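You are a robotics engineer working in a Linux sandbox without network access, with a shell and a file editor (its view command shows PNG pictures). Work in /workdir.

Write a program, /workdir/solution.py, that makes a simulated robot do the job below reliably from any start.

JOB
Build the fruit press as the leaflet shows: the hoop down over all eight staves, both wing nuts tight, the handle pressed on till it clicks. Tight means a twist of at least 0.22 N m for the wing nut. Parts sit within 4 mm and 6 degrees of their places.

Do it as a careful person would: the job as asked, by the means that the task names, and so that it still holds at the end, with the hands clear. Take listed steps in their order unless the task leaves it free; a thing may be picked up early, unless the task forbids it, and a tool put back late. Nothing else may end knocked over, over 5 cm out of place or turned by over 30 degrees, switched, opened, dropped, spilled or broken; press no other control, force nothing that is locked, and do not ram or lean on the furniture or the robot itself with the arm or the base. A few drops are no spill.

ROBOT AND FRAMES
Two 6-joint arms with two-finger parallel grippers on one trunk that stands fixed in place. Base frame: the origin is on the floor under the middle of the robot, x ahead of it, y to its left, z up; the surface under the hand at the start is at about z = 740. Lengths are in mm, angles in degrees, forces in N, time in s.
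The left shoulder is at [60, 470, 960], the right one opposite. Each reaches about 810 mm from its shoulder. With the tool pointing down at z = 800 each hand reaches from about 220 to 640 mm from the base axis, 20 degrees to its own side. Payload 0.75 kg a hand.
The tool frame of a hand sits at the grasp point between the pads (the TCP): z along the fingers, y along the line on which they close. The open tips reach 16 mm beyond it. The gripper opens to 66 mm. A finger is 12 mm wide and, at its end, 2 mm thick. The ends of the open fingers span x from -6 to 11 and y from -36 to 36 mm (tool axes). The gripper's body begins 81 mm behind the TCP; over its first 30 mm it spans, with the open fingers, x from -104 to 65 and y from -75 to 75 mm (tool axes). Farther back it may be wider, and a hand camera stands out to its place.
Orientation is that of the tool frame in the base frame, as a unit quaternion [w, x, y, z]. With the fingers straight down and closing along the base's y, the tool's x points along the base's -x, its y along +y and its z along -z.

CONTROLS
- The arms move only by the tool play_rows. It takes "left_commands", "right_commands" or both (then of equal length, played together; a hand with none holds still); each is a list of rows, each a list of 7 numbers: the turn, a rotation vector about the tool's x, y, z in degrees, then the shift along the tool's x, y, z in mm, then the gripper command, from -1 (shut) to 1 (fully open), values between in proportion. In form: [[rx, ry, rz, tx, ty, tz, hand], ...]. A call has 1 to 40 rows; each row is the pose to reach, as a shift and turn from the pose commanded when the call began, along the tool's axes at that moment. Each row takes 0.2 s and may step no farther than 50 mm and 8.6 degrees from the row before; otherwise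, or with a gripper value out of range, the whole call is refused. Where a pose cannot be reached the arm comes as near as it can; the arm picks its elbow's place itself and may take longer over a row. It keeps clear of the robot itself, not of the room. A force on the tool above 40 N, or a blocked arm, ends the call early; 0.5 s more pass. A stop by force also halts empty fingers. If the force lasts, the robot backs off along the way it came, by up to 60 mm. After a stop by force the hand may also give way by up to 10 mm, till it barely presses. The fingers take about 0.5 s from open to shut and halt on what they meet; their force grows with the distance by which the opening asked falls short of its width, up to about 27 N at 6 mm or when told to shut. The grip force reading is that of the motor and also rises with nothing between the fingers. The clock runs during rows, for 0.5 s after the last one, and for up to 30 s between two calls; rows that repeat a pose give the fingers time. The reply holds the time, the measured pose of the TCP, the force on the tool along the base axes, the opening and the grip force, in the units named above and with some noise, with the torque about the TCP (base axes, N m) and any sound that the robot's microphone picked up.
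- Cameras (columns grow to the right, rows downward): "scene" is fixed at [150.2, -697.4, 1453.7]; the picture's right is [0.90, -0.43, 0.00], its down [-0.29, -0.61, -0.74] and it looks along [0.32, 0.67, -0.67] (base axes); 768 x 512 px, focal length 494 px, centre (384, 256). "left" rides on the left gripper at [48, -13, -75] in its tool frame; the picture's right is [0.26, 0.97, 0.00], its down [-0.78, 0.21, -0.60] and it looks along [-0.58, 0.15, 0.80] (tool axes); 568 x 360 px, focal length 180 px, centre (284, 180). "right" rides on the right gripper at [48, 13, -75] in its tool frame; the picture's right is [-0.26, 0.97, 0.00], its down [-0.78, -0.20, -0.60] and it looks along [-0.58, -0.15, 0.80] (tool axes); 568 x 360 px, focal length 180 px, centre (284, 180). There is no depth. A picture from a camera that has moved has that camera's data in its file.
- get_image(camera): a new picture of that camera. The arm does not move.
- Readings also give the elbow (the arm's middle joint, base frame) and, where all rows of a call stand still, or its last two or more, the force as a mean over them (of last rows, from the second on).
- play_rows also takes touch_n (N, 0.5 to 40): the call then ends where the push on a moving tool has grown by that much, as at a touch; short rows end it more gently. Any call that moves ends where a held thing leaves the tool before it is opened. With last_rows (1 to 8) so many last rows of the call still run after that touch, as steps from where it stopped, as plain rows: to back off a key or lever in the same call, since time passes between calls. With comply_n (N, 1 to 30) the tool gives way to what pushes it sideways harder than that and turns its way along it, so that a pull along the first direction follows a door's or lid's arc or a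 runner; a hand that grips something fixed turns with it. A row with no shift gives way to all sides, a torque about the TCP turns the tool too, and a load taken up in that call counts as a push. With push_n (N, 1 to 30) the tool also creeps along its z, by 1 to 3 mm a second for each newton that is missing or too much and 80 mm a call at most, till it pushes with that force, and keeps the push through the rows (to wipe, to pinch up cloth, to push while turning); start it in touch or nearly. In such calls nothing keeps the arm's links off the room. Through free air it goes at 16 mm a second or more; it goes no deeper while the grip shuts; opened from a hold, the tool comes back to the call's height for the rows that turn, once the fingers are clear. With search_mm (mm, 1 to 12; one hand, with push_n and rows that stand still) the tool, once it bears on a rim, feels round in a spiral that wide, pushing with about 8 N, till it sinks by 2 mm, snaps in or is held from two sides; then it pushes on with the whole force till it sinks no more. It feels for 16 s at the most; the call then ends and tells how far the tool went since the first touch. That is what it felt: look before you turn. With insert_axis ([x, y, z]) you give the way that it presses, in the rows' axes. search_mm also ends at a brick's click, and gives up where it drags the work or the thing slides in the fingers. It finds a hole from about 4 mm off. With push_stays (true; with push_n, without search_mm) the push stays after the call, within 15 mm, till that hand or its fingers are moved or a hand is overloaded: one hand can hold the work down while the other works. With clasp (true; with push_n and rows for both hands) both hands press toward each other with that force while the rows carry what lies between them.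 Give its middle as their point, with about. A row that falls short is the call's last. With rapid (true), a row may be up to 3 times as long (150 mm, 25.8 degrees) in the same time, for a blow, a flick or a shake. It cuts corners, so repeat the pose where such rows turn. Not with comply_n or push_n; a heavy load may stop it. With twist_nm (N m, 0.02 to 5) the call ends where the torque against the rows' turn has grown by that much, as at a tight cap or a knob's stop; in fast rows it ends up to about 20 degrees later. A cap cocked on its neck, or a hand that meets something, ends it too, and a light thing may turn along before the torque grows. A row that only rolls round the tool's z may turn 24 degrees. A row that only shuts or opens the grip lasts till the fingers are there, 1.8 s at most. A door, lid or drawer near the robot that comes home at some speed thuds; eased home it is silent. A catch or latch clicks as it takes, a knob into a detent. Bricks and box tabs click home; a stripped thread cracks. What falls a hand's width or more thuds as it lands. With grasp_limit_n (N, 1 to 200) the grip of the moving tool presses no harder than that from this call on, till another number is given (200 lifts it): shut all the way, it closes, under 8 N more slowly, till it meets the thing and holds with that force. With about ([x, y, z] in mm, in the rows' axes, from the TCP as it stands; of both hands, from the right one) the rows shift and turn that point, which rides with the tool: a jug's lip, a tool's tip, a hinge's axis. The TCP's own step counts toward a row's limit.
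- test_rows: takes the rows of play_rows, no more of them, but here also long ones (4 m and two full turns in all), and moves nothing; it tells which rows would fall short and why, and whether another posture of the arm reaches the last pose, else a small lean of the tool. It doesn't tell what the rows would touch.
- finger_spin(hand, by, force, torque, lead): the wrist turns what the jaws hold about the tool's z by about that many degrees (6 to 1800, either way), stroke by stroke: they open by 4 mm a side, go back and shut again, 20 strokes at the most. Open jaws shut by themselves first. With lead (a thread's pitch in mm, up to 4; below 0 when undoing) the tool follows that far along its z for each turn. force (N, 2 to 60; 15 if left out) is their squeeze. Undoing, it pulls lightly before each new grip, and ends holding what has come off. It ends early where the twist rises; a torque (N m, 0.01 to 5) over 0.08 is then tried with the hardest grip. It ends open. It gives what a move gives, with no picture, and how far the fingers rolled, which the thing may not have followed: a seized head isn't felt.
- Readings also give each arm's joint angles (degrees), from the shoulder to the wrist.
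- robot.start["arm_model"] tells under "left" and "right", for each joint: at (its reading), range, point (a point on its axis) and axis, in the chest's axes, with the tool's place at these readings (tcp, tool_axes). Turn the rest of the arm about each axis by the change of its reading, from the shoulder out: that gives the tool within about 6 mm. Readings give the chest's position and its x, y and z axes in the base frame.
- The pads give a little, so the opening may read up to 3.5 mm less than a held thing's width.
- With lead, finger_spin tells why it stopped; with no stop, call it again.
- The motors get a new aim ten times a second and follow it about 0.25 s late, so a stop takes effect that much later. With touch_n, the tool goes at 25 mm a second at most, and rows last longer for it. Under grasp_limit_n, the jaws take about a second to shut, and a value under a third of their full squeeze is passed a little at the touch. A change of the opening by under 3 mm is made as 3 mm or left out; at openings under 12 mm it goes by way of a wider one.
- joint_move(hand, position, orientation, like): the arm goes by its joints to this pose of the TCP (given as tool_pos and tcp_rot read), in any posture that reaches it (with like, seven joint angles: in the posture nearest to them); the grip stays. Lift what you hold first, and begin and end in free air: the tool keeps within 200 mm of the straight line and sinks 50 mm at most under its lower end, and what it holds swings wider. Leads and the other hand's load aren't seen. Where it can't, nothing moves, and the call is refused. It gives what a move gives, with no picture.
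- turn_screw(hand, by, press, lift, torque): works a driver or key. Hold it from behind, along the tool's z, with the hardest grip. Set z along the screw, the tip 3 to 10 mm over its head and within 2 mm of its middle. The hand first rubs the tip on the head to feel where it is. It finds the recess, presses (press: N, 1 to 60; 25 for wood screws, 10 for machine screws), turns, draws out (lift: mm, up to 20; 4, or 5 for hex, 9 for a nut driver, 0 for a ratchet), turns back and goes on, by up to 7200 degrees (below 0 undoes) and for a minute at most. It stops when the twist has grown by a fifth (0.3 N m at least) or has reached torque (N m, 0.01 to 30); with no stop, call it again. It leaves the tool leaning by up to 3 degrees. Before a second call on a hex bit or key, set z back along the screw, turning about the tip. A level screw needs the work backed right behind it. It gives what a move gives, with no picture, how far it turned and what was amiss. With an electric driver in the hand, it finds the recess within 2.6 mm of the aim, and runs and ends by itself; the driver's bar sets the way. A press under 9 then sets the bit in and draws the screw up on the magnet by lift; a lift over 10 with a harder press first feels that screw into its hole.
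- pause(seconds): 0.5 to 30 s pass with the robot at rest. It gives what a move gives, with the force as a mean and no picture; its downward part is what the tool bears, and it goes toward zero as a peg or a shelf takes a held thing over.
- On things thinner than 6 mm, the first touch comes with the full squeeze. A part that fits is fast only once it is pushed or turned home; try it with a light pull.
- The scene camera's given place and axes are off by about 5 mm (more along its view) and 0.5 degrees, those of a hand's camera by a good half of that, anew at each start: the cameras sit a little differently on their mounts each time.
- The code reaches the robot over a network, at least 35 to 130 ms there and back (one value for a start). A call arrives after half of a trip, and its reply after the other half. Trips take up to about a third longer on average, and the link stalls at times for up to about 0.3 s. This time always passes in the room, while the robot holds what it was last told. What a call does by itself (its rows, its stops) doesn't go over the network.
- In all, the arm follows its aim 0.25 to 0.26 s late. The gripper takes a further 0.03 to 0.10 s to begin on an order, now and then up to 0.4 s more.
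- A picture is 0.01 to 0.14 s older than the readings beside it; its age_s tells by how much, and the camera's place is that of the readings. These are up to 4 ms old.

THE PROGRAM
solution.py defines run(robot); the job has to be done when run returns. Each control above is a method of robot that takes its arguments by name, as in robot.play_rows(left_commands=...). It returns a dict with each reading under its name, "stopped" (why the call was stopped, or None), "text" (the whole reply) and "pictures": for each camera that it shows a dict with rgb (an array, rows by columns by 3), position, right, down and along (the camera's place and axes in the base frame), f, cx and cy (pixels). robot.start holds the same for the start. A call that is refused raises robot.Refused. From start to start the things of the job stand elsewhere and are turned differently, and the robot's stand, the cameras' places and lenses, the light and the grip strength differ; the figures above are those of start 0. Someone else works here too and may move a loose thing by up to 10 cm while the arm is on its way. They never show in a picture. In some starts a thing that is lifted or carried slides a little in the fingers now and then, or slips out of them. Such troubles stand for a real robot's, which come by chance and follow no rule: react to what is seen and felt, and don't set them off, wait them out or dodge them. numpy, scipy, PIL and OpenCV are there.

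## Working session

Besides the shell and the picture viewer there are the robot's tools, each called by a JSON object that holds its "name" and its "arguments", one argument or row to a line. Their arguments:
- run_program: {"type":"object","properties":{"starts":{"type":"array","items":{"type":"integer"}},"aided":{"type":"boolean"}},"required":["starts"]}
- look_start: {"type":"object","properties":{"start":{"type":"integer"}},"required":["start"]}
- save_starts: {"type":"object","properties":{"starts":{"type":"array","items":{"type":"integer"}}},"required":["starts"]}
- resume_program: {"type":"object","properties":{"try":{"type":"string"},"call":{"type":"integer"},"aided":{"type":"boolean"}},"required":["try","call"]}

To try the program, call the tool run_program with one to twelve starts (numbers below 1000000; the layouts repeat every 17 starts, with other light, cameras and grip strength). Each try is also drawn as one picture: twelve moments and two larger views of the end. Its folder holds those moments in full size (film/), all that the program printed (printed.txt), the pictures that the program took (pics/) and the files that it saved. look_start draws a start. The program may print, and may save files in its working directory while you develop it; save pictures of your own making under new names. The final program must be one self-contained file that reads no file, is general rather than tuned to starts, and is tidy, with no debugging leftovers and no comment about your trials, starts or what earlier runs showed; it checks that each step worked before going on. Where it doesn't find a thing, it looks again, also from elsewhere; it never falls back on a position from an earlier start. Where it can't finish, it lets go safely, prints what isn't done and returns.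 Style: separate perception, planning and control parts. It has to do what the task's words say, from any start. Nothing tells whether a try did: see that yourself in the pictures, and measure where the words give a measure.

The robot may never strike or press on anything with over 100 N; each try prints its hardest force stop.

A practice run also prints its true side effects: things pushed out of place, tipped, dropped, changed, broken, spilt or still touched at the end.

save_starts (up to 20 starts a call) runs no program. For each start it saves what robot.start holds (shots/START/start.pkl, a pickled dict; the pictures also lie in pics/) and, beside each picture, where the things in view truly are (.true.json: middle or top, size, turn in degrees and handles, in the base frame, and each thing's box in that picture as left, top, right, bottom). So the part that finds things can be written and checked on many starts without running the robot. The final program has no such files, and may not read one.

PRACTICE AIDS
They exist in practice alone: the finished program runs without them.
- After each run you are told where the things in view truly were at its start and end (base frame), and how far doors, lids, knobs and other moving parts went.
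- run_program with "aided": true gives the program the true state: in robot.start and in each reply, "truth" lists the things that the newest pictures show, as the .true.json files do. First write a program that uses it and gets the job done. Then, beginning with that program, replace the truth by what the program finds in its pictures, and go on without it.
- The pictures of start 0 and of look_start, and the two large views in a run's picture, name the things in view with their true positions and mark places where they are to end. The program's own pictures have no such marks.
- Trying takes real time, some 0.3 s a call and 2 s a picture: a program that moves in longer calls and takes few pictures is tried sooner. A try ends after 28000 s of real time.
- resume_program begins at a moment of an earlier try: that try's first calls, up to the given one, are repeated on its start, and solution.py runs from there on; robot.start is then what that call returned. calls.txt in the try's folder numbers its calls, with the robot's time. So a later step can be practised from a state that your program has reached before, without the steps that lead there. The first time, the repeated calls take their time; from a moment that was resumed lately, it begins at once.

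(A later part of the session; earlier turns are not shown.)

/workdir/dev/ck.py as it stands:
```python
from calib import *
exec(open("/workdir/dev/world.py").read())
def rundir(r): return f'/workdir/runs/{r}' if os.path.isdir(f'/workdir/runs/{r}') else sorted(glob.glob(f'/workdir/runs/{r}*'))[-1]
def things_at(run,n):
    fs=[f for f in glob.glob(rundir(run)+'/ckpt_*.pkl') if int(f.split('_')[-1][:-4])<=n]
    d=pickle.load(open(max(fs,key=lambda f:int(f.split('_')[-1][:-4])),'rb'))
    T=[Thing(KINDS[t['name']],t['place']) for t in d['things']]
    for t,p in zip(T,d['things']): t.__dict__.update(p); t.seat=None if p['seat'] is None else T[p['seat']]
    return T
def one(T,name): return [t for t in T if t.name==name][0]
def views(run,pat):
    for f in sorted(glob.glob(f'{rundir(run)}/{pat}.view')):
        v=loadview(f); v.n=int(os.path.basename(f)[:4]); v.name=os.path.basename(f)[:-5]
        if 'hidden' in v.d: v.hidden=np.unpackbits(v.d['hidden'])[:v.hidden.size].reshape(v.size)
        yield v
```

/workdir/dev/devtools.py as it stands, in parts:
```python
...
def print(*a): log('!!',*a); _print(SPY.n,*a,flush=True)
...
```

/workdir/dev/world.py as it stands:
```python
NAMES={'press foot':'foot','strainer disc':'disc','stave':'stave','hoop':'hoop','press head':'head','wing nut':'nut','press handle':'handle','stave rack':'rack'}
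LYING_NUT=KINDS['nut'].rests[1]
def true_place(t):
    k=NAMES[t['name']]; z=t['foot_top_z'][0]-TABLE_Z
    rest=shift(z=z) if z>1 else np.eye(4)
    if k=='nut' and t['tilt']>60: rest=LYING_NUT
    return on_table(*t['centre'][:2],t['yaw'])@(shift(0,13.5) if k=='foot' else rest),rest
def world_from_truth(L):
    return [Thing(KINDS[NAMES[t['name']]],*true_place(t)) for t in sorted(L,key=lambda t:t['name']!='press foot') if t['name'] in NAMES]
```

{"name": "run_program", "arguments": {
  "starts": [68,69,70,71,72,73,74,75,76,77,78,79],
  "aided": true
}}

```text
start 68: the program ran to its end; ended at 1524 s after 1124 calls; force stops 0; side effects: none; picture: runs/045_start68/film.png
truly, at the start (base frame, mm): press foot middle [540.0, -41.0, 845.0], turned 98.0 degrees; strainer disc middle [303.0, -124.0, 753.0], turned -71.0 degrees; stave middle [486.0, 291.0, 802.0], turned -103.0 degrees; stave middle [535.0, 279.0, 802.0], turned -103.0 degrees; stave middle [583.0, 268.0, 802.0], turned -103.0 degrees; stave middle [632.0, 256.0, 802.0], turned -103.0 degrees; stave middle [470.0, 223.0, 802.0], turned -103.0 degrees; stave middle [518.0, 211.0, 802.0], turned -103.0 degrees; stave middle [567.0, 200.0, 802.0], turned -103.0 degrees; stave middle [615.0, 188.0, 802.0], turned -103.0 degrees; hoop middle [345.0, -319.0, 749.0], turned 178.0 degrees; press head middle [570.0, -291.0, 800.0], turned 32.0 degrees; wing nut middle [324.0, -25.0, 749.0], turned 119.0 degrees; wing nut middle [561.0, 119.0, 749.0], turned -157.0 degrees; press handle middle [329.0, 181.0, 751.0], turned 97.0 degrees; stave rack middle [551.0, 240.0, 753.0], turned -103.0 degrees
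truly, at the end (base frame, mm): press foot middle [373.0, 12.0, 845.0], turned 108.0 degrees; strainer disc middle [361.0, 10.0, 803.0], turned -58.0 degrees; stave middle [312.0, 32.0, 840.0], turned -117.0 degrees; stave middle [336.0, -42.0, 840.0], turned 153.0 degrees; stave middle [412.0, 25.0, 840.0], turned -72.0 degrees; stave middle [385.0, 57.0, 840.0], turned -27.0 degrees; stave middle [409.0, -17.0, 840.0], turned -117.0 degrees; stave middle [309.0, -10.0, 840.0], turned -72.0 degrees; stave middle [378.0, -44.0, 840.0], turned -162.0 degrees; hoop middle [362.0, 8.0, 885.0], turned 5.0 degrees; press head middle [361.0, 9.0, 935.0], turned 108.0 degrees; wing nut middle [392.0, -87.0, 950.0], turned 171.0 degrees; wing nut middle [329.0, 102.0, 950.0], turned -91.0 degrees; press handle middle [361.0, 9.0, 993.0], turned -72.0 degrees
44 Trying again: the fingers did not get the nut.
50 Trying again: the nut lies otherwise than it seemed.
581 Trying again: the hoop is not where it was.
847 Trying again: the nut lies otherwise than it seemed.
1123 The press is built.

start 69: the program ran to its end; ended at 1449 s after 1088 calls; force stops 0; side effects: none; picture: runs/045_start69/film.png
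truly, at the start (base frame, mm): press foot middle [441.0, -8.0, 845.0], turned -79.0 degrees; strainer disc middle [626.0, -44.0, 753.0], turned -170.0 degrees; stave middle [401.0, 281.0, 802.0], turned -95.0 degrees; stave middle [451.0, 277.0, 802.0], turned -95.0 degrees; stave middle [501.0, 273.0, 802.0], turned -95.0 degrees; stave middle [551.0, 269.0, 802.0], turned -95.0 degrees; stave middle [395.0, 211.0, 802.0], turned -95.0 degrees; stave middle [445.0, 207.0, 802.0], turned -95.0 degrees; stave middle [495.0, 203.0, 802.0], turned -95.0 degrees; stave middle [545.0, 199.0, 802.0], turned -95.0 degrees; hoop middle [331.0, -312.0, 749.0], turned -159.0 degrees; press head middle [497.0, -313.0, 800.0], turned -92.0 degrees; wing nut middle [287.0, -131.0, 749.0], turned 90.0 degrees; wing nut middle [387.0, -182.0, 749.0], turned 74.0 degrees; press handle middle [509.0, 406.0, 751.0], turned 7.0 degrees; stave rack middle [473.0, 240.0, 753.0], turned -95.0 degrees
truly, at the end (base frame, mm): press foot middle [346.0, 4.0, 845.0], turned -69.0 degrees; strainer disc middle [358.0, 10.0, 803.0], turned 154.0 degrees; stave middle [308.0, 31.0, 840.0], turned -114.0 degrees; stave middle [337.0, -41.0, 840.0], turned 156.0 degrees; stave middle [339.0, 60.0, 840.0], turned -159.0 degrees; stave middle [410.0, 29.0, 840.0], turned -69.0 degrees; stave middle [381.0, 60.0, 840.0], turned 156.0 degrees; stave middle [409.0, -12.0, 840.0], turned 66.0 degrees; stave middle [307.0, -11.0, 840.0], turned 111.0 degrees; stave middle [379.0, -42.0, 840.0], turned -158.0 degrees; hoop middle [357.0, 10.0, 885.0], turned 36.0 degrees; press head middle [359.0, 10.0, 935.0], turned -69.0 degrees; wing nut middle [322.0, 102.0, 950.0], turned -72.0 degrees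; wing nut middle [395.0, -84.0, 950.0], turned 77.0 degrees; press handle middle [359.0, 10.0, 993.0], turned 112.0 degrees
855 Trying again: the nut is not where it was.
1087 The press is built.

start 70: the program ran to its end; ended at 1614 s after 1137 calls; force stops 0; side effects: none; picture: runs/045_start70/film.png
truly, at the start (base frame, mm): press foot middle [441.0, -38.0, 845.0], turned -90.0 degrees; strainer disc middle [334.0, -345.0, 753.0], turned 85.0 degrees; stave middle [365.0, 203.0, 802.0], turned -92.0 degrees; stave middle [415.0, 202.0, 802.0], turned -92.0 degrees; stave middle [465.0, 201.0, 802.0], turned -92.0 degrees; stave middle [515.0, 199.0, 802.0], turned -92.0 degrees; stave middle [363.0, 134.0, 802.0], turned -92.0 degrees; stave middle [413.0, 132.0, 802.0], turned -92.0 degrees; stave middle [463.0, 131.0, 802.0], turned -92.0 degrees; stave middle [513.0, 129.0, 802.0], turned -92.0 degrees; hoop middle [404.0, -511.0, 749.0], turned -21.0 degrees; press head middle [610.0, -310.0, 800.0], turned 71.0 degrees; wing nut middle [534.0, 325.0, 749.0], turned 62.0 degrees; wing nut middle [303.0, -162.0, 749.0], turned -50.0 degrees; press handle middle [370.0, 284.0, 751.0], turned -111.0 degrees; stave rack middle [439.0, 166.0, 753.0], turned -92.0 degrees
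truly, at the end (base frame, mm): press foot middle [344.0, -44.0, 845.0], turned -82.0 degrees; strainer disc middle [356.0, -43.0, 803.0], turned -111.0 degrees; stave middle [313.0, -10.0, 840.0], turned 53.0 degrees; stave middle [390.0, 1.0, 840.0], turned 143.0 degrees; stave middle [401.0, -76.0, 840.0], turned 53.0 degrees; stave middle [412.0, -35.0, 840.0], turned -82.0 degrees; stave middle [324.0, -86.0, 840.0], turned -37.0 degrees; stave middle [349.0, 12.0, 840.0], turned 8.0 degrees; stave middle [303.0, -50.0, 840.0], turned -82.0 degrees; stave middle [365.0, -97.0, 840.0], turned -172.0 degrees; hoop middle [357.0, -41.0, 885.0], turned 147.0 degrees; press head middle [357.0, -43.0, 935.0], turned 98.0 degrees; wing nut middle [343.0, 56.0, 950.0], turned -34.0 degrees; wing nut middle [371.0, -142.0, 950.0], turned 105.0 degrees; press handle middle [357.0, -43.0, 993.0], turned 95.0 degrees
99 Trying again: the nut lies otherwise than it seemed.
116 Trying again: the fingers did not get the nut.
121 Trying again: the nut lies otherwise than it seemed.
128 Trying again: the nut lies otherwise than it seemed.
145 Trying again: the fingers did not get the nut.
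150 Trying again: the nut is not where it was.
1136 The press is built.

start 71: the program ran to its end; ended at 2816 s after 1629 calls; force stops 0; side effects: none; picture: runs/045_start71/film.png
truly, at the start (base frame, mm): press foot middle [456.0, -8.0, 845.0], turned -86.0 degrees; strainer disc middle [278.0, -75.0, 753.0], turned 179.0 degrees; stave middle [318.0, 235.0, 802.0], turned -92.0 degrees; stave middle [368.0, 233.0, 802.0], turned -92.0 degrees; stave middle [418.0, 231.0, 802.0], turned -92.0 degrees; stave middle [468.0, 229.0, 802.0], turned -92.0 degrees; stave middle [315.0, 165.0, 802.0], turned -92.0 degrees; stave middle [365.0, 163.0, 802.0], turned -92.0 degrees; stave middle [415.0, 161.0, 802.0], turned -92.0 degrees; stave middle [465.0, 159.0, 802.0], turned -92.0 degrees; hoop middle [324.0, -318.0, 749.0], turned 105.0 degrees; press head middle [624.0, -315.0, 800.0], turned 83.0 degrees; wing nut middle [461.0, -228.0, 749.0], turned -115.0 degrees; wing nut middle [287.0, 51.0, 749.0], turned 43.0 degrees; press handle middle [584.0, 225.0, 751.0], turned -4.0 degrees; stave rack middle [392.0, 197.0, 753.0], turned -92.0 degrees
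truly, at the end (base frame, mm): press foot middle [334.0, -19.0, 845.0], turned -85.0 degrees; strainer disc middle [349.0, -18.0, 803.0], turned 173.0 degrees; stave middle [306.0, 17.0, 840.0], turned 50.0 degrees; stave middle [383.0, 24.0, 840.0], turned 140.0 degrees; stave middle [343.0, 36.0, 840.0], turned 5.0 degrees; stave middle [403.0, -13.0, 840.0], turned 95.0 degrees; stave middle [312.0, -60.0, 840.0], turned -40.0 degrees; stave middle [389.0, -53.0, 840.0], turned -130.0 degrees; stave middle [293.0, -22.0, 840.0], turned 95.0 degrees; stave middle [353.0, -72.0, 840.0], turned -175.0 degrees; hoop middle [347.0, -20.0, 885.0], turned -34.0 degrees; press head middle [348.0, -19.0, 935.0], turned 95.0 degrees; wing nut middle [357.0, -117.0, 950.0], turned 124.0 degrees; wing nut middle [395.0, 362.0, 751.0], turned -72.0 degrees; press handle middle [584.0, 225.0, 751.0], turned -4.0 degrees
999 Trying again: the nut does not come tight.
1211 Trying again: the nut does not come tight.
1414 Trying again: the nut does not come tight.
1626 Trying again: the nut does not come tight.
1628 Stopped, because a step failed four times. Not done: the wing nuts, the handle.

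start 72: the program ran to its end; ended at 1620 s after 1229 calls; force stops 1, the hardest at 40 N; side effects: none; picture: runs/045_start72/film.png
truly, at the start (base frame, mm): press foot middle [495.0, -9.0, 845.0], turned -92.0 degrees; strainer disc middle [319.0, -209.0, 753.0], turned -127.0 degrees; stave middle [455.0, 297.0, 802.0], turned -92.0 degrees; stave middle [505.0, 295.0, 802.0], turned -92.0 degrees; stave middle [555.0, 294.0, 802.0], turned -92.0 degrees; stave middle [605.0, 292.0, 802.0], turned -92.0 degrees; stave middle [453.0, 227.0, 802.0], turned -92.0 degrees; stave middle [503.0, 225.0, 802.0], turned -92.0 degrees; stave middle [553.0, 224.0, 802.0], turned -92.0 degrees; stave middle [603.0, 222.0, 802.0], turned -92.0 degrees; hoop middle [348.0, -414.0, 749.0], turned -89.0 degrees; press head middle [558.0, -281.0, 800.0], turned 133.0 degrees; wing nut middle [423.0, 152.0, 749.0], turned 138.0 degrees; wing nut middle [368.0, 231.0, 749.0], turned 169.0 degrees; press handle middle [668.0, 113.0, 751.0], turned 172.0 degrees; stave rack middle [529.0, 260.0, 753.0], turned -92.0 degrees
truly, at the end (base frame, mm): press foot middle [352.0, -2.0, 845.0], turned -76.0 degrees; strainer disc middle [364.0, 3.0, 803.0], turned 35.0 degrees; stave middle [319.0, 30.0, 840.0], turned -122.0 degrees; stave middle [337.0, -46.0, 840.0], turned 148.0 degrees; stave middle [419.0, 14.0, 840.0], turned -76.0 degrees; stave middle [394.0, 48.0, 840.0], turned 148.0 degrees; stave middle [412.0, -27.0, 840.0], turned -122.0 degrees; stave middle [312.0, -12.0, 840.0], turned -76.0 degrees; stave middle [378.0, -52.0, 840.0], turned -167.0 degrees; hoop middle [366.0, 2.0, 885.0], turned 104.0 degrees; press head middle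 [366.0, 2.0, 935.0], turned 103.0 degrees; wing nut middle [389.0, -96.0, 950.0], turned -120.0 degrees; wing nut middle [342.0, 98.0, 950.0], turned -90.0 degrees; press handle middle [366.0, 2.0, 993.0], turned -76.0 degrees
42 Trying again: the fingers did not get the nut.
47 Trying again: the nut lies otherwise than it seemed.
322 Trying again: the fingers do not get round the foot.
1228 The press is built.

start 73: the program ran to its end; ended at 1780 s after 1333 calls; force stops 0; side effects: none; picture: runs/045_start73/film.png
truly, at the start (base frame, mm): press foot middle [617.0, -116.0, 845.0], turned -81.0 degrees; strainer disc middle [371.0, -231.0, 753.0], turned -56.0 degrees; stave middle [444.0, 179.0, 802.0], turned -98.0 degrees; stave middle [494.0, 172.0, 802.0], turned -98.0 degrees; stave middle [543.0, 165.0, 802.0], turned -98.0 degrees; stave middle [593.0, 157.0, 802.0], turned -98.0 degrees; stave middle [434.0, 110.0, 802.0], turned -98.0 degrees; stave middle [484.0, 103.0, 802.0], turned -98.0 degrees; stave middle [533.0, 95.0, 802.0], turned -98.0 degrees; stave middle [583.0, 88.0, 802.0], turned -98.0 degrees; hoop middle [388.0, -435.0, 749.0], turned -33.0 degrees; press head middle [621.0, -370.0, 800.0], turned -141.0 degrees; wing nut middle [301.0, 126.0, 749.0], turned 90.0 degrees; wing nut middle [328.0, -67.0, 749.0], turned -57.0 degrees; press handle middle [678.0, 218.0, 751.0], turned 174.0 degrees; stave rack middle [514.0, 134.0, 753.0], turned -98.0 degrees
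truly, at the end (base frame, mm): press foot middle [346.0, -39.0, 845.0], turned -89.0 degrees; strainer disc middle [361.0, -38.0, 803.0], turned -171.0 degrees; stave middle [320.0, -1.0, 840.0], turned 46.0 degrees; stave middle [359.0, 16.0, 840.0], turned 1.0 degrees; stave middle [399.0, -77.0, 840.0], turned -134.0 degrees; stave middle [304.0, -40.0, 840.0], turned -90.0 degrees; stave middle [398.0, 1.0, 840.0], turned -44.0 degrees; stave middle [321.0, -79.0, 840.0], turned -44.0 degrees; stave middle [414.0, -38.0, 840.0], turned -89.0 degrees; stave middle [360.0, -94.0, 840.0], turned -179.0 degrees; hoop middle [360.0, -41.0, 885.0], turned 171.0 degrees; press head middle [360.0, -38.0, 935.0], turned -89.0 degrees; wing nut middle [358.0, 61.0, 950.0], turned 18.0 degrees; wing nut middle [361.0, -139.0, 950.0], turned -163.0 degrees; press handle middle [360.0, -38.0, 993.0], turned 91.0 degrees
1259 Trying again: stopped in row 6 (left hand): the held thing left the tool; the commanded pose is now the measured one.
1332 The press is built.

start 74: the program ran to its end; ended at 1665 s after 1298 calls; force stops 0; side effects: none; picture: runs/045_start74/film.png
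truly, at the start (base frame, mm): press foot middle [532.0, -54.0, 845.0], turned 101.0 degrees; strainer disc middle [304.0, -36.0, 753.0], turned 93.0 degrees; stave middle [380.0, 201.0, 802.0], turned -92.0 degrees; stave middle [430.0, 199.0, 802.0], turned -92.0 degrees; stave middle [480.0, 198.0, 802.0], turned -92.0 degrees; stave middle [529.0, 196.0, 802.0], turned -92.0 degrees; stave middle [377.0, 131.0, 802.0], turned -92.0 degrees; stave middle [427.0, 129.0, 802.0], turned -92.0 degrees; stave middle [477.0, 128.0, 802.0], turned -92.0 degrees; stave middle [527.0, 126.0, 802.0], turned -92.0 degrees; hoop middle [342.0, -363.0, 749.0], turned 17.0 degrees; press head middle [590.0, -448.0, 800.0], turned -109.0 degrees; wing nut middle [356.0, -215.0, 749.0], turned 101.0 degrees; wing nut middle [304.0, 166.0, 749.0], turned 85.0 degrees; press handle middle [627.0, 323.0, 751.0], turned 90.0 degrees; stave rack middle [453.0, 164.0, 753.0], turned -92.0 degrees
truly, at the end (base frame, mm): press foot middle [366.0, -44.0, 845.0], turned 95.0 degrees; strainer disc middle [353.0, -46.0, 803.0], turned -21.0 degrees; stave middle [310.0, -10.0, 840.0], turned 50.0 degrees; stave middle [387.0, -3.0, 840.0], turned 139.0 degrees; stave middle [407.0, -41.0, 840.0], turned -85.0 degrees; stave middle [317.0, -87.0, 840.0], turned -40.0 degrees; stave middle [348.0, 10.0, 840.0], turned 5.0 degrees; stave middle [297.0, -49.0, 840.0], turned -85.0 degrees; stave middle [357.0, -100.0, 840.0], turned -175.0 degrees; hoop middle [353.0, -46.0, 885.0], turned -62.0 degrees; press head middle [353.0, -46.0, 935.0], turned -85.0 degrees; wing nut middle [361.0, -145.0, 950.0], turned -58.0 degrees; wing nut middle [343.0, 55.0, 950.0], turned -36.0 degrees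; press handle middle [353.0, -46.0, 993.0], turned 93.0 degrees
741 Trying again: stopped in row 4 (right hand): the held thing left the tool; the commanded pose is now the measured one.
1297 The press is built.

start 75: the program ran to its end; ended at 1261 s after 879 calls; force stops 1, the hardest at 40 N; side effects: none; picture: runs/045_start75/film.png
truly, at the start (base frame, mm): press foot middle [494.0, -58.0, 845.0], turned -85.0 degrees; strainer disc middle [408.0, -269.0, 753.0], turned 130.0 degrees; stave middle [483.0, 240.0, 802.0], turned -89.0 degrees; stave middle [533.0, 241.0, 802.0], turned -89.0 degrees; stave middle [583.0, 242.0, 802.0], turned -89.0 degrees; stave middle [633.0, 243.0, 802.0], turned -89.0 degrees; stave middle [484.0, 170.0, 802.0], turned -89.0 degrees; stave middle [534.0, 171.0, 802.0], turned -89.0 degrees; stave middle [584.0, 172.0, 802.0], turned -89.0 degrees; stave middle [634.0, 173.0, 802.0], turned -89.0 degrees; hoop middle [419.0, -459.0, 749.0], turned 48.0 degrees; press head middle [626.0, -346.0, 800.0], turned 112.0 degrees; wing nut middle [419.0, 134.0, 749.0], turned 27.0 degrees; wing nut middle [692.0, -129.0, 749.0], turned 171.0 degrees; press handle middle [377.0, 241.0, 751.0], turned 48.0 degrees; stave rack middle [559.0, 207.0, 753.0], turned -89.0 degrees
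truly, at the end (base frame, mm): press foot middle [359.0, -6.0, 845.0], turned -86.0 degrees; strainer disc middle [373.0, -4.0, 803.0], turned -84.0 degrees; stave middle [331.0, 31.0, 840.0], turned -131.0 degrees; stave middle [336.0, -46.0, 840.0], turned -41.0 degrees; stave middle [414.0, -41.0, 840.0], turned 49.0 degrees; stave middle [376.0, -60.0, 840.0], turned -177.0 degrees; stave middle [409.0, 36.0, 840.0], turned -42.0 degrees; stave middle [369.0, 50.0, 840.0], turned 4.0 degrees; stave middle [318.0, -8.0, 840.0], turned -87.0 degrees; stave middle [427.0, -1.0, 840.0], turned -86.0 degrees; hoop middle [373.0, -5.0, 885.0], turned -105.0 degrees; wing nut middle [424.0, 352.0, 751.0], turned -108.0 degrees; wing nut middle [464.0, -197.0, 749.0], turned -7.0 degrees; press handle middle [377.0, 241.0, 751.0], turned 48.0 degrees
77 Trying again: the fingers did not get the nut.
82 Trying again: the nut is not where it was.
676 Trying again: the nut is not where it was.
712 Trying again: stopped in row 1 (right hand): the force on the tool passed its limit at 40 N (the readings are from after the stop); the commanded pose is now the measured one.
745 Trying again: the fingers did not get the nut.
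750 Trying again: the nut is not where it was.
813 Trying again: the fingers did not get the nut.
818 Trying again: the nut is not where it was.
841 Trying again: the fingers do not get round the nut.
858 Trying again: the fingers did not get the nut.
863 Trying again: the nut is not where it was.
878 Stopped, because the nut could not be put in its place. Not done: the wing nuts, the handle.

start 76: the program ran to its end; ended at 1494 s after 1205 calls; force stops 0; side effects: none; picture: runs/045_start76/film.png
truly, at the start (base frame, mm): press foot middle [441.0, -72.0, 845.0], turned -170.0 degrees; strainer disc middle [300.0, -268.0, 753.0], turned -74.0 degrees; stave middle [449.0, 194.0, 802.0], turned -102.0 degrees; stave middle [498.0, 184.0, 802.0], turned -102.0 degrees; stave middle [547.0, 173.0, 802.0], turned -102.0 degrees; stave middle [596.0, 163.0, 802.0], turned -102.0 degrees; stave middle [435.0, 126.0, 802.0], turned -102.0 degrees; stave middle [484.0, 115.0, 802.0], turned -102.0 degrees; stave middle [532.0, 105.0, 802.0], turned -102.0 degrees; stave middle [581.0, 94.0, 802.0], turned -102.0 degrees; hoop middle [304.0, -428.0, 749.0], turned -92.0 degrees; press head middle [534.0, -422.0, 800.0], turned -75.0 degrees; wing nut middle [271.0, -166.0, 749.0], turned 10.0 degrees; wing nut middle [265.0, -65.0, 749.0], turned 60.0 degrees; press handle middle [334.0, 163.0, 751.0], turned -16.0 degrees; stave rack middle [515.0, 144.0, 753.0], turned -102.0 degrees
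truly, at the end (base frame, mm): press foot middle [371.0, -16.0, 845.0], turned 123.0 degrees; strainer disc middle [359.0, -23.0, 803.0], turned -63.0 degrees; stave middle [306.0, -12.0, 840.0], turned 78.0 degrees; stave middle [347.0, -77.0, 840.0], turned -12.0 degrees; stave middle [314.0, -53.0, 840.0], turned -57.0 degrees; stave middle [371.0, 30.0, 840.0], turned 168.0 degrees; stave middle [414.0, -35.0, 840.0], turned -102.0 degrees; stave middle [406.0, 7.0, 840.0], turned -57.0 degrees; hoop middle [359.0, -22.0, 885.0], turned 74.0 degrees; press head middle [358.0, -22.0, 935.0], turned -57.0 degrees; wing nut middle [413.0, -107.0, 950.0], turned 164.0 degrees; press handle middle [358.0, -22.0, 993.0], turned -60.0 degrees
1204 The press is built.

start 77: the program ran to its end; ended at 205 s after 99 calls; force stops 0; side effects: none; picture: runs/045_start77/film.png
truly, at the start (base frame, mm): press foot middle [495.0, -51.0, 845.0], turned -94.0 degrees; strainer disc middle [344.0, -240.0, 753.0], turned -87.0 degrees; stave middle [450.0, 195.0, 802.0], turned -90.0 degrees; stave middle [500.0, 195.0, 802.0], turned -90.0 degrees; stave middle [550.0, 195.0, 802.0], turned -90.0 degrees; stave middle [600.0, 195.0, 802.0], turned -90.0 degrees; stave middle [450.0, 125.0, 802.0], turned -90.0 degrees; stave middle [500.0, 125.0, 802.0], turned -90.0 degrees; stave middle [550.0, 125.0, 802.0], turned -90.0 degrees; stave middle [600.0, 125.0, 802.0], turned -90.0 degrees; hoop middle [389.0, -432.0, 749.0], turned -134.0 degrees; press head middle [628.0, -310.0, 800.0], turned -25.0 degrees; wing nut middle [310.0, 56.0, 749.0], turned 160.0 degrees; wing nut middle [344.0, -135.0, 749.0], turned 90.0 degrees; press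 handle middle [570.0, 267.0, 751.0], turned 104.0 degrees; stave rack middle [525.0, 160.0, 753.0], turned -90.0 degrees
truly, at the end (base frame, mm): press foot middle [495.0, -51.0, 845.0], turned -94.0 degrees; strainer disc middle [344.0, -240.0, 753.0], turned -87.0 degrees; stave middle [450.0, 195.0, 802.0], turned -90.0 degrees; stave middle [500.0, 195.0, 802.0], turned -90.0 degrees; stave middle [550.0, 195.0, 802.0], turned -90.0 degrees; stave middle [600.0, 195.0, 802.0], turned -90.0 degrees; stave middle [450.0, 125.0, 802.0], turned -90.0 degrees; stave middle [500.0, 125.0, 802.0], turned -90.0 degrees; stave middle [550.0, 125.0, 802.0], turned -90.0 degrees; stave middle [600.0, 125.0, 802.0], turned -90.0 degrees; hoop middle [389.0, -432.0, 749.0], turned -134.0 degrees; press head middle [628.0, -310.0, 800.0], turned -25.0 degrees; wing nut middle [344.0, -135.0, 749.0], turned 90.0 degrees; press handle middle [570.0, 267.0, 751.0], turned 104.0 degrees
30 Trying again: the nut lies otherwise than it seemed.
49 Trying again: stopped in row 4 (left hand): the held thing left the tool; the commanded pose is now the measured one.
98 Stopped, because the nut is nowhere to be seen. Not done: laying out the nuts, drawing the foot near, the strainer disc, the staves, the hoop, the head, the wing nuts, the handle.

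start 78: the program ran to its end; ended at 1479 s after 1142 calls; force stops 0; side effects: none; picture: runs/045_start78/film.png
truly, at the start (base frame, mm): press foot middle [486.0, -39.0, 845.0], turned -87.0 degrees; strainer disc middle [293.0, -161.0, 753.0], turned 17.0 degrees; stave middle [446.0, 212.0, 802.0], turned -67.0 degrees; stave middle [492.0, 231.0, 802.0], turned -67.0 degrees; stave middle [538.0, 251.0, 802.0], turned -67.0 degrees; stave middle [584.0, 271.0, 802.0], turned -67.0 degrees; stave middle [474.0, 147.0, 802.0], turned -67.0 degrees; stave middle [520.0, 167.0, 802.0], turned -67.0 degrees; stave middle [566.0, 187.0, 802.0], turned -67.0 degrees; stave middle [612.0, 206.0, 802.0], turned -67.0 degrees; hoop middle [340.0, -330.0, 749.0], turned 92.0 degrees; press head middle [602.0, -334.0, 800.0], turned -118.0 degrees; wing nut middle [273.0, -30.0, 749.0], turned 48.0 degrees; wing nut middle [402.0, 375.0, 749.0], turned 133.0 degrees; press handle middle [304.0, 302.0, 751.0], turned -100.0 degrees; stave rack middle [529.0, 209.0, 753.0], turned -67.0 degrees
truly, at the end (base frame, mm): press foot middle [341.0, -16.0, 845.0], turned -82.0 degrees; strainer disc middle [356.0, -13.0, 803.0], turned -106.0 degrees; stave middle [311.0, 19.0, 840.0], turned 53.0 degrees; stave middle [388.0, 29.0, 840.0], turned -38.0 degrees; stave middle [398.0, -47.0, 840.0], turned 53.0 degrees; stave middle [300.0, -22.0, 840.0], turned -82.0 degrees; stave middle [321.0, -58.0, 840.0], turned -37.0 degrees; stave middle [409.0, -7.0, 840.0], turned -82.0 degrees; stave middle [362.0, -69.0, 840.0], turned -172.0 degrees; hoop middle [353.0, -15.0, 885.0], turned -120.0 degrees; press head middle [355.0, -13.0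, 935.0], turned -82.0 degrees; wing nut middle [368.0, -113.0, 950.0], turned 168.0 degrees; wing nut middle [340.0, 85.0, 950.0], turned -78.0 degrees; press handle middle [355.0, -13.0, 993.0], turned 98.0 degrees
234 Trying again: the disc is not where it was.
689 Trying again: the hoop does not sit as it should.
1141 The press is built.

start 79: the program ran to its end; ended at 1450 s after 1110 calls; force stops 0; side effects: none; picture: runs/045_start79/film.png
truly, at the start (base frame, mm): press foot middle [544.0, -20.0, 845.0], turned 37.0 degrees; strainer disc middle [302.0, -157.0, 753.0], turned -63.0 degrees; stave middle [404.0, 245.0, 802.0], turned -88.0 degrees; stave middle [454.0, 247.0, 802.0], turned -88.0 degrees; stave middle [504.0, 249.0, 802.0], turned -88.0 degrees; stave middle [554.0, 252.0, 802.0], turned -88.0 degrees; stave middle [407.0, 175.0, 802.0], turned -88.0 degrees; stave middle [457.0, 177.0, 802.0], turned -88.0 degrees; stave middle [507.0, 180.0, 802.0], turned -88.0 degrees; stave middle [557.0, 182.0, 802.0], turned -88.0 degrees; hoop middle [354.0, -373.0, 749.0], turned -129.0 degrees; press head middle [538.0, -387.0, 800.0], turned 87.0 degrees; wing nut middle [321.0, 47.0, 749.0], turned -112.0 degrees; wing nut middle [298.0, 280.0, 749.0], turned -67.0 degrees; press handle middle [550.0, 337.0, 751.0], turned 116.0 degrees; stave rack middle [481.0, 213.0, 753.0], turned -88.0 degrees
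truly, at the end (base frame, mm): press foot middle [342.0, -28.0, 845.0], turned -55.0 degrees; strainer disc middle [354.0, -21.0, 803.0], turned -126.0 degrees; stave middle [361.0, 34.0, 840.0], turned -10.0 degrees; stave middle [407.0, -29.0, 840.0], turned 80.0 degrees; stave middle [321.0, 25.0, 840.0], turned -145.0 degrees; stave middle [308.0, -52.0, 840.0], turned -55.0 degrees; stave middle [298.0, -11.0, 840.0], turned 80.0 degrees; stave middle [344.0, -74.0, 840.0], turned -10.0 degrees; stave middle [397.0, 12.0, 840.0], turned -55.0 degrees; hoop middle [352.0, -19.0, 885.0], turned 38.0 degrees; press head middle [353.0, -19.0, 935.0], turned 125.0 degrees; wing nut middle [411.0, -101.0, 950.0], turned 168.0 degrees; wing nut middle [295.0, 62.0, 950.0], turned 134.0 degrees; press handle middle [353.0, -19.0, 993.0], turned -55.0 degrees
32 Trying again: the nut lies otherwise than it seemed.
1109 The press is built.
```

```bash
cd /workdir; grep -n "spun\|roll 1[0-9][0-9]\|# play" runs/045_start71/log.txt | awk -F: '{print $2 $3}' | awk '$1>=780 && $1<=1010' | cut -c1-130 | awk 'NR%2==1 || /#/' | head -40
```

```text
803 spun 0.47 [ 370.  -120.6  947.8] 54.29 [([359.0, -120.0, 956.0], 55.0, 25)]
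807   roll 150.0 149.56 T 0.09 F [-1.2 -2.1 -0.4] z [ 364.4 -118.   951.2]
815   roll 150.0 149.4 T 0.02 F [ 2.1  3.  -0.6] z [ 360.  -120.2  951.7]
824   roll 150.0 149.58 T 0.04 F [-1.1  1.3  0.3] z [ 358.7 -119.7  946. ]
832   roll 150.0 149.66 T 0.05 F [ 0.4 -0.8  0.2] z [ 361.3 -119.   946.7]
842   roll 150.0 149.4 T 0.07 F [ 0.5 -1.4 -1.1] z [ 363.7 -119.9  955.6]
851   roll 150.0 149.31 T 0.06 F [-0.2  0.   0.3] z [ 358.7 -118.7  945.4]
855 spun 0.64 [ 365.8 -119.4  942.1] 125.63 [([356.0, -118.0, 950.0], 125.0, 0)]
865 spun 0.62 [ 366.9 -119.7  941.8] 130.55 [([356.0, -118.0, 950.0], -50.0, 0)]
873 spun 0.66 [ 367.5 -118.6  942.1] 130.55 [([357.0, -117.0, 950.0], 130.0, 0)]
883 spun 0.47 [ 367.3 -118.5  942.5] 133.79 [([356.0, -117.0, 950.0], -59.0, 0)]
887   roll 150.0 149.69 T 0.05 F [-1.  -0.9 -1.5] z [ 364.2 -117.7  948.2]
895   roll 150.0 149.69 T 0.1 F [-0.9 -0.6  1.2] z [ 363.6 -118.1  946.6]
903   roll 150.0 149.32 T 0.11 F [-2.  -2.1 -0.6] z [ 362.3 -118.2  948.1]
911   roll 150.0 149.8 T 0.05 F [2.5 2.2 1.3] z [ 363.1 -117.7  947.3]
919   roll 150.0 149.58 T 0.08 F [-1.4 -1.3 -1.5] z [ 362.1 -118.4  947.8]
927   roll 150.0 149.6 T 0.04 F [ 2.5  2.8 -0.1] z [ 362.5 -118.1  949.3]
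935   roll 150.0 149.38 T 0.06 F [-0.8 -0.8 -1. ] z [ 362.7 -118.6  949.4]
943   roll 150.0 149.85 T 0.09 F [2.6 1.7 1.5] z [ 362.9 -117.1  951.5]
951   roll 150.0 149.78 T 0.06 F [2.8 3.  1.5] z [ 363.5 -117.9  950.6]
959   roll 150.0 149.59 T 0.07 F [ 0.2 -0.5  0.7] z [ 362.1 -118.6  949.7]
967   roll 150.0 149.77 T 0.09 F [-1.5 -2.9 -0.8] z [ 364.1 -117.5  950.3]
971 spun 0.65 [ 367.7 -119.2  943.1] 122.35 [([357.0, -117.0, 950.0], 122.0, 0)]
979 spun 0.65 [ 368.1 -118.8  942.7] 122.95 [([357.0, -117.0, 950.0], -57.0, 0)]
987 spun 0.66 [ 367.7 -119.   942.4] 123.44 [([357.0, -117.0, 950.0], 123.0, 0)]
995 spun 0.65 [ 367.2 -119.   942.1] 130.1 [([356.0, -118.0, 950.0], -50.0, 0)]
1006 spun 0.63 [ 367.7 -118.6  942.6] 122.99 [([357.0, -117.0, 950.0], 123.0, 0)]
```

```bash
cd /workdir && awk '$1>=26' runs/045_start77/log.txt | grep -v "step to\|checkpoint" | cut -c1-210 | head -40
```

```text
27 find foot 12 (array([516.4, -64.5, 845.5]), 84, 0, [([495.0, -51.0, 845.0], -94.0, 0)])
27 errors {'left': array([-0.9,  0.1, -0.1,  2.3,  1.4,  0.6,  0.9,  4.8,  2.7,  0.5, -0.5, -0.3]), 'right': array([-0.3,  0.2, -0.4,  2.9, -1.3, -2.8, -0.9, -4.8,  1.9,  2.6, -0.6, -0.7])}
27 find foot 12 (array([508.6, -49.3, 845.5]), 86, 0, [([495.0, -51.0, 845.0], -94.0, 0)])
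27 errors {'left': array([-0.9,  0.1, -0.1,  2.3,  1.4,  0.5,  0.9,  4.8,  2.9,  0.5, -0.5, -0.3]), 'right': array([-0.3,  0.3, -0.4,  2.9, -1.3, -2.8, -0.9, -4.8,  2.1,  2.6, -0.6, -0.7])}
27 find rack 12 (array([523. , 162.8, 795.8]), 90, 0, [([525.0, 160.0, 753.0], -90.0, 0)])
27 find head 12 (array([ 631.5, -308.2,  800.5]), 155, 0, [([628.0, -310.0, 800.0], -25.0, 0)])
27 find hoop 12 (array([ 395. , -436.6,  749. ]), 3, 0, [([389.0, -432.0, 749.0], -134.0, 0)])
27 find handle 12 (array([569.6, 272.3, 751.5]), 105, 0, [([570.0, 267.0, 751.0], 104.0, 0)])
27 find nut 12 (array([308.1,  58.7, 749. ]), 162, 90, [([310.0, 56.0, 749.0], 160.0, 90)])
27 find nut 12 (array([ 344.6, -134.4,  749. ]), 86, 90, [([344.0, -135.0, 749.0], 90.0, 90)])
27 find disc 12 (array([ 342. , -232.4,  753. ]), 8, 0, [([344.0, -240.0, 753.0], -87.0, 0)])
27 ===== STEP lay_out_nuts
27 == GRASP nut left rolled -45 41 cost 6.4 open 48 [308.1  58.7 749. ]
30 track nut 0.42 100 moved [-0.1  1.4  0.5] [0.1 0.1 6.3]
30 track nut 0.73 100 moved [0.3 1.2 0.3] [ 0.  -0.  -1.1]
30 track nut 0.42 98 moved [1.  3.6 0.8] [-0.1 -0.1 -3.6]
30 track nut 0.38 92 moved [ 1.6 -2.7 -0.2] [-0.  -0.  14.3]
30 !! Trying again: the nut lies otherwise than it seemed.
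32 == GRASP nut left tips -45 41 cost 2.32 open 57 [308.4  59.8 749.4]
34 track nut 0.71 99 moved [ 0.1 -0.  -0.2] [ 0.   0.  -0.1]
34 track nut 0.42 96 moved [0.3 0.9 0.5] [ 0.  -0.1  0.5]
34 track nut 0.4 98 moved [-0.6 -0.4 -0.1] [0.1 0.1 8.1]
34 track nut 0.35 98 moved [ 1.1  0.7 -0.8] [  0.1  -0.1 -10.1]
36 track nut 0.73 118 moved [0.1 0.2 0.1] [0.1 0.  0. ]
36 track nut 0.4 116 moved [-0.1  0.4  0.2] [ 0.1 -0.   2. ]
36 track nut 0.39 118 moved [-0.2  0.3  0.2] [0.1 0.  2.6]
36 track nut 0.3 119 moved [ 1.5  0.  -1.2] [ 0.  -0.1 -8.4]
44   grip 0 40.6
47 == LEAVE None cost 1.72 open 65 [410. 390. 740.]
48 held nut 0.74 113 slack 1 lips moved [-0.1  0.6 -0.4] [-0.1 -0.1  0.4] at [310.9  59.8 779.9] [([313.0, 56.0, 779.0], 159.0, 90)]
49    # play_rows ['heard: thud', 'stopped in row 4 (left hand): the held thing left the tool; the commanded pose is now the measured one'] {'heard': 'thud'}
49 !! Trying again: stopped in row 4 (left hand): the held thing left the tool; the commanded pose is now the measured one.
54   grip 66 65.8
59 track nut 0.0 58 moved [   0.2   -0.2 -156.4] [ 7.8  1.  -0. ]
59 track nut 0.0 48 moved [  -0.     0.  -156.5] [7.9 1.1 0. ]
59 track nut 0.01 46 moved [   0.6   -0.  -156.3] [ 7.9  1.  -0.4]
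59 track nut 0.0 60 moved [ 0.1 -0.   0. ] [-0. -0. -0.]
59 track nut 0.0 48 moved [ 0.  0. -0.] [ 0. -0. -0.]
59 track nut 0.02 43 moved [-0.5  1.1 -0.1] [0.1 0.  0.2]
65 find nut 6 None
```

```bash
cd /workdir && awk '$1>=770 && $1<=856' runs/045_start71/log.txt | grep -v "checkpoint\|grip" | cut -c1-170 | head -75
```

```text
770   step to [ 367.4 -118.7  955.4] miss [ 0.1 -1.7 -0.2] F [ 2.9  3.7 -1.6] gap 40.6
771   step to [ 367.4 -118.7  955.4] miss [-0.1 -1.9  0. ] F [ 0.6  1.9 -2.1] gap 40.6
772   step to [ 367.4 -118.7  952. ] miss [2.2 1.3 2.5] F [0.5 0.6 1.3] gap 40.6
773   step to [ 367.4 -118.7  948.7] miss [2.1 1.2 2.6] F [1.5 0.7 7.1] gap 40.6
774   step to [ 367.4 -118.7  945.4] miss [ 3.6 -0.2  4.3] F [ 1.9 -1.1  7. ] gap 40.6
775   step to [ 367.4 -118.7  945.4] miss [ 4.8 -1.1  2.8] F [4.  0.6 8.7] gap 40.6
776 track head 0.62 75 moved [ 0.7 -0.4  0.7] [-0.1 -0.  -0.3]
776 held nut 0.6 107 slack 0.12 lips moved [-1.2 -0.1 -2.6] [  1.3 -11.   -1.3] at [ 373.2 -122.4  961.9] [([363.0, -122.0, 960.0], 56.0, 19)]
776 == NOT IN nut [[ 4.1 -1.9  3.9]]
778   step to [ 371.  -118.6  958.3] miss [-0.5 -0.3 -1.1] F [ 1.2  0.6 -3.4] gap 40.4
779   step to [ 371.  -118.6  968.3] miss [-0.9 -0.8 -1.5] F [ 0.3  0.6 -3. ] gap 40.4
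780   step to [ 371.  -118.6  977.2] miss [-0.2  0.5 -0.5] F [-0.3  0.1 -2.7] gap 40.4
781 held nut 0.64 96 slack 1 lips moved [-1.  -0.1 -0.9] [ 0.6 -6.  -0.1] at [ 372.7 -121.8  988.4] [([362.0, -122.0, 986.0], 56.0, 20)]
783 held nut 0.7 105 slack 1 lips moved [-0.8 -0.   0.1] [ 0.1 -1.6  1.9] at [ 423.2 -142.9  989.1] [([413.0, -143.0, 987.0], 47.0, 5)]
785 track head 0.65 85 moved [-0.6  0.1 -0.8] [ 0.  -0.1  0.3]
785 held nut 0.63 105 slack 0.12 lips moved [ 0.1 -0.   0. ] [ 0.  -0.3 -0.1] at [ 368.  -118.3  991.3] [([358.0, -119.0, 989.0], 55.0, 4)]
786   step to [ 368.3 -117.8  960.3] miss [0.6 1.1 0.6] F [0.5 0.7 1.3] gap 40.4
787 track head 0.64 85 moved [-0.2  0.4 -0. ] [ 0.  -0.1  0. ]
787 held nut 0.66 105 slack 0.12 lips moved [-0.  -0.  -0.1] [ 0.  -0.2 -0.1] at [ 369.2 -119.   971.9] [([360.0, -120.0, 969.0], 55.0, 3)]
788   step to [ 368.1 -117.4  955.2] miss [ 0.8 -0.6  0.2] F [ 1.3 -0.5  2. ] gap 40.4
789   step to [ 368.1 -117.4  955.2] miss [ 0.7 -0.5 -0.6] F [-4.2 -4.5 -1.2] gap 40.4
790   step to [ 368.1 -117.4  951.9] miss [0.9 0.1 0.9] F [1.2 4.2 6.1] gap 40.6
791   step to [ 368.1 -117.4  948.6] miss [ 2.2 -1.1  3.2] F [2.9 3.5 6.9] gap 40.6
792   step to [ 368.1 -117.4  945.2] miss [ 2.9 -1.3  5.5] F [ 2.5 -0.6  6.8] gap 40.6
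793   step to [ 368.1 -117.4  945.2] miss [0.5 0.1 1.2] F [ 1.7 -1.3  5.2] gap 40.6
794 track head 0.63 84 moved [-0.  -0.3  0.6] [0.2 0.  0. ]
794 held nut 0.46 104 slack 0.12 lips moved [ 0.3 -0.1  0.1] [ 0.1  0.1 -0.1] at [ 369.5 -119.6  958. ] [([359.0, -120.0, 956.0], 55.0, 25)]
797   step to [ 360.3 -111.1  972.3] miss [-1.5 -0.4 -0.7] F [-0.6  1.  -2.6] gap 64.6
798   step to [ 347.8 -101.2 1001.2] miss [-0.2 -0.2 -0.3] F [-0.1 -0.3 -2.1] gap 64.6
799 track head 0.52 195 moved [0.5 0.5 1. ] [-0.  -0.1  0. ]
799 track nut 0.46 99 moved [ 2.6 -0.7 -2.5] [ 0.3 -1.3  0.2]
799 == LEFT nut [ 367.9 -118.5  958.6] 55 [([359.0, -120.0, 956.0], 55.0, 25)] foot [([334.0, -19.0, 845.0], -85.0, 0)]
802   roll -75.0 -74.45 T -0.07 F [0.2 1.5 0.2] z [ 368.3 -118.2  977.4]
803 spun 0.47 [ 370.  -120.6  947.8] 54.29 [([359.0, -120.0, 956.0], 55.0, 25)]
803 spun 0.47 [ 370.1 -120.8  948.4] 54.22 [([359.0, -120.0, 956.0], 55.0, 25)]
804   roll -1.52 -2.15 T 0.1 F [-3.3 -2.9 -0.1] z [ 366.5 -121.3  976.2]
805   step to [ 368.4 -123.3  954.9] miss [0.1 1.9 0.6] F [-0.2  1.3  1.8] gap 64.6
807   roll 150.0 149.56 T 0.09 F [-1.2 -2.1 -0.4] z [ 364.4 -118.   951.2]
810   roll -75.0 -73.99 T -0.1 F [-1.2 -0.5 -0.2] z [ 369.7 -118.   950.9]
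811 spun 0.62 [ 367.8 -120.3  944.9] 118.45 [([357.0, -118.0, 950.0], -62.0, 0)]
812   step to [ 369.6 -122.7  951.4] miss [-0.4  0.  -0.8] F [4.4 5.1 0.3] gap 65.6
815   roll 150.0 149.4 T 0.02 F [ 2.1  3.  -0.6] z [ 360.  -120.2  951.7]
818   roll -75.0 -74.12 T -0.06 F [-1.7 -2.6 -2. ] z [ 364.6 -121.4  952.7]
819 spun 0.64 [ 366.3 -120.6  943.6] 125.35 [([356.0, -118.0, 950.0], 125.0, 0)]
820   step to [ 368.1 -123.   950.1] miss [0.5 0.2 2.1] F [-2.3 -1.5  0.3] gap 65.6
821   step to [ 368.1 -123.   950.1] miss [-0.3 -0.3 -0.4] F [0.  0.9 0.9] gap 65.6
824   roll 150.0 149.58 T 0.04 F [-1.1  1.3  0.3] z [ 358.7 -119.7  946. ]
827   roll -75.0 -73.9 T -0.08 F [-0.8 -1.7  0.6] z [ 364. -121.  946.]
828 spun 0.64 [ 366.2 -120.2  942.9] 124.82 [([356.0, -118.0, 950.0], -56.0, 0)]
829   step to [ 368.1 -122.6  949.4] miss [-1.2  0.5 -0.8] F [-3.8 -4.1 -2.2] gap 66.0
832   roll 150.0 149.66 T 0.05 F [ 0.4 -0.8  0.2] z [ 361.3 -119.   946.7]
835   roll -75.0 -73.96 T -0.08 F [-2.1 -0.8 -0.4] z [ 365.2 -120.2  946.5]
836 spun 0.61 [ 367.1 -119.6  942.3] 131.3 [([356.0, -118.0, 950.0], 131.0, 0)]
837   step to [ 368.9 -122.   948.8] miss [-0.7  1.1 -2.5] F [0.7 2.  0.2] gap 66.0
838   step to [ 368.9 -122.   948.8] miss [ 0.3  0.4 -2.4] F [-0.2  0.7  0. ] gap 66.0
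839   step to [ 368.9 -122.   948.8] miss [ 0.1 -1.8  0.9] F [ 1.2  2.  -1.7] gap 66.0
842   roll 150.0 149.4 T 0.07 F [ 0.5 -1.4 -1.1] z [ 363.7 -119.9  955.6]
845   roll -75.0 -74.43 T -0.04 F [-0.9 -0.3 -1.2] z [ 369.2 -120.   955.8]
846 spun 0.65 [ 366.8 -119.5  942.4] 133.75 [([357.0, -117.0, 950.0], -46.0, 0)]
847   step to [ 368.6 -121.8  948.9] miss [ 2.7 -0.5  3.4] F [-1.5 -2.3  0.2] gap 65.6
848   step to [ 368.6 -121.8  948.9] miss [1.1 0.  0.5] F [ 0.1 -0.6  0.9] gap 65.6
851   roll 150.0 149.31 T 0.06 F [-0.2  0.   0.3] z [ 358.7 -118.7  945.4]
854   roll -75.0 -74.31 T -0.06 F [ 0.2  0.8 -0.3] z [ 363.9 -118.9  945. ]
855 spun 0.46 [ 365.7 -119.3  942.2] 138.51 [([356.0, -118.0, 950.0], 125.0, 0)]
855 spun 0.64 [ 365.8 -119.4  942.1] 125.63 [([356.0, -118.0, 950.0], 125.0, 0)]
856   step to [ 367.6 -121.8  948.6] miss [-2.7 -0.1 -3.9] F [-1.6 -0.6 -0.2] gap 66.0
```

```bash
cd /workdir && awk '$1>=65' runs/045_start77/log.txt | grep -v "step to\|checkpoint" | cut -c1-210 | head; cd dev; cat > t_77.py <<'EOF'
from ck import *
for v in views('045_start77','00[5-9]*_look'):
    print(v.n,v.hand,v.camera[:3,3],[(t['centre'],t['tilt']) for t in v.d['truth'] if t['name']=='wing nut'])
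EOF
python3 t_77.py | cut -c1-200; ls ../runs/045_start77/film
```

```text
65 find nut 6 None
72 find nut 9 None
98 find nut 21 None
98 !! Stopped, because the nut is nowhere to be seen. Not done: laying out the nuts, drawing the foot near, the strainer disc, the staves, the hoop, the head, the wing nuts, the handle.
99 cpu 103.9
00_0s.png
01_11s.png
02_23s.png
03_35s.png
04_75s.png
05_95s.png
06_115s.png
07_133s.png
08_153s.png
09_171s.png
10_191s.png
11_205s.pngTraceback (most recent call last):
  File "/workdir/dev/t_77.py", line 3, in <module>
    print(v.n,v.hand,v.camera[:3,3],[(t['centre'],t['tilt']) for t in v.d['truth'] if t['name']=='wing nut'])
              ^^^^^^
AttributeError: 'View' object has no attribute 'hand'
```

```bash
cd /workdir/dev; cat > t_77.py <<'EOF'
from ck import *
for v in views('045_start77','00[4-9]*'):
    print(v.name,v.camera[:3,3].round(),[(t['centre'].tolist() if hasattr(t['centre'],'tolist') else t['centre'],t['tilt']) for t in v.d['truth'] if t['name']=='wing nut'])
EOF
python3 t_77.py | cut -c1-150 | head -30; sed -n 45,56p ../runs/045_start77/calls.txt | cut -c1-200; cat mont.py | head -12
```

```text
0048_held_nut [329. 156. 807.] [([313.0, 56.0, 779.0], 90), ([344.0, -135.0, 749.0], 90)]
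0055_look [ 220.  153. 1017.] [([129.0, -113.0, 54.0], 125), ([344.0, -135.0, 749.0], 90)]
0057_look [ 167.   51. 1016.] [([129.0, -113.0, 54.0], 125), ([344.0, -135.0, 749.0], 90)]
0059_look [338. 177. 951.] [([129.0, -113.0, 54.0], 125), ([344.0, -135.0, 749.0], 90)]
0059_nut [ 167.   51. 1016.] [([129.0, -113.0, 54.0], 125), ([344.0, -135.0, 749.0], 90)]
0061_look [ 220.  153. 1015.] [([129.0, -113.0, 54.0], 125), ([344.0, -135.0, 749.0], 90)]
0063_look [ 167.   53. 1016.] [([129.0, -113.0, 54.0], 125), ([344.0, -135.0, 749.0], 90)]
0065_look [338. 175. 949.] [([129.0, -113.0, 54.0], 125), ([344.0, -135.0, 749.0], 90)]
0068_look [ 233.  -55. 1010.] [([129.0, -113.0, 54.0], 125), ([344.0, -135.0, 749.0], 90)]
0070_look [347. -64. 947.] [([129.0, -113.0, 54.0], 125), ([344.0, -135.0, 749.0], 90)]
0072_look [ 172.   36. 1015.] [([129.0, -113.0, 54.0], 125), ([344.0, -135.0, 749.0], 90)]
0075_look [ 239.  415. 1128.] [([129.0, -113.0, 54.0], 125), ([344.0, -135.0, 749.0], 90)]
0077_look [ 342.  318. 1099.] [([129.0, -113.0, 54.0], 125), ([344.0, -135.0, 749.0], 90)]
0079_look [ 483.  352. 1090.] [([129.0, -113.0, 54.0], 125), ([344.0, -135.0, 749.0], 90)]
0081_look [ 249.  396. 1094.] [([129.0, -113.0, 54.0], 125), ([344.0, -135.0, 749.0], 90)]
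0083_look [ 256.  127. 1104.] [([129.0, -113.0, 54.0], 125), ([344.0, -135.0, 749.0], 90)]
0085_look [ 214.   44. 1045.] [([129.0, -113.0, 54.0], 125), ([344.0, -135.0, 749.0], 90)]
0088_look [ 241. -422. 1125.] [([129.0, -113.0, 54.0], 125), ([344.0, -135.0, 749.0], 90)]
0090_look [ 346. -324. 1100.] [([129.0, -113.0, 54.0], 125), ([344.0, -135.0, 749.0], 90)]
0092_look [ 446. -337. 1093.] [([129.0, -113.0, 54.0], 125), ([344.0, -135.0, 749.0], 90)]
0094_look [ 253. -394. 1094.] [([129.0, -113.0, 54.0], 125), ([344.0, -135.0, 749.0], 90)]
0096_look [ 285. -170. 1096.] [([129.0, -113.0, 54.0], 125), ([344.0, -135.0, 749.0], 90)]
0098_look [ 217.  -17. 1049.] [([129.0, -113.0, 54.0], 125), ([344.0, -135.0, 749.0], 90)]
45 102.8 s play_rows
46 103.8 s play_rows
47 104.9 s play_rows
48 105.0 s get_image
49 107.8 s play_rows
50 108.8 s play_rows
51 110.5 s play_rows
52 111.4 s joint_move
53 114.8 s play_rows
54 116.3 s play_rows
55 116.4 s get_image
56 118.5 s play_rows
import sys,pickle,cv2,numpy as np,glob,os
def mont(ims,cols,out,labels=None):
    ims=[i.copy() for i in ims]
    H=max(i.shape[0] for i in ims); W=max(i.shape[1] for i in ims)
    o=[]
    for k,i in enumerate(ims):
        c=np.zeros((H,W,3),np.uint8); c[:i.shape[0],:i.shape[1]]=i
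        if labels: cv2.putText(c,str(labels[k]),(3,14),0,.5,(0,255,255),1)
        o.append(c)
    while len(o)%cols: o.append(np.zeros_like(o[0]))
    cv2.imwrite(out,np.vstack([np.hstack(o[i:i+cols]) for i in range(0,len(o),cols)]))
def rd(f):
```

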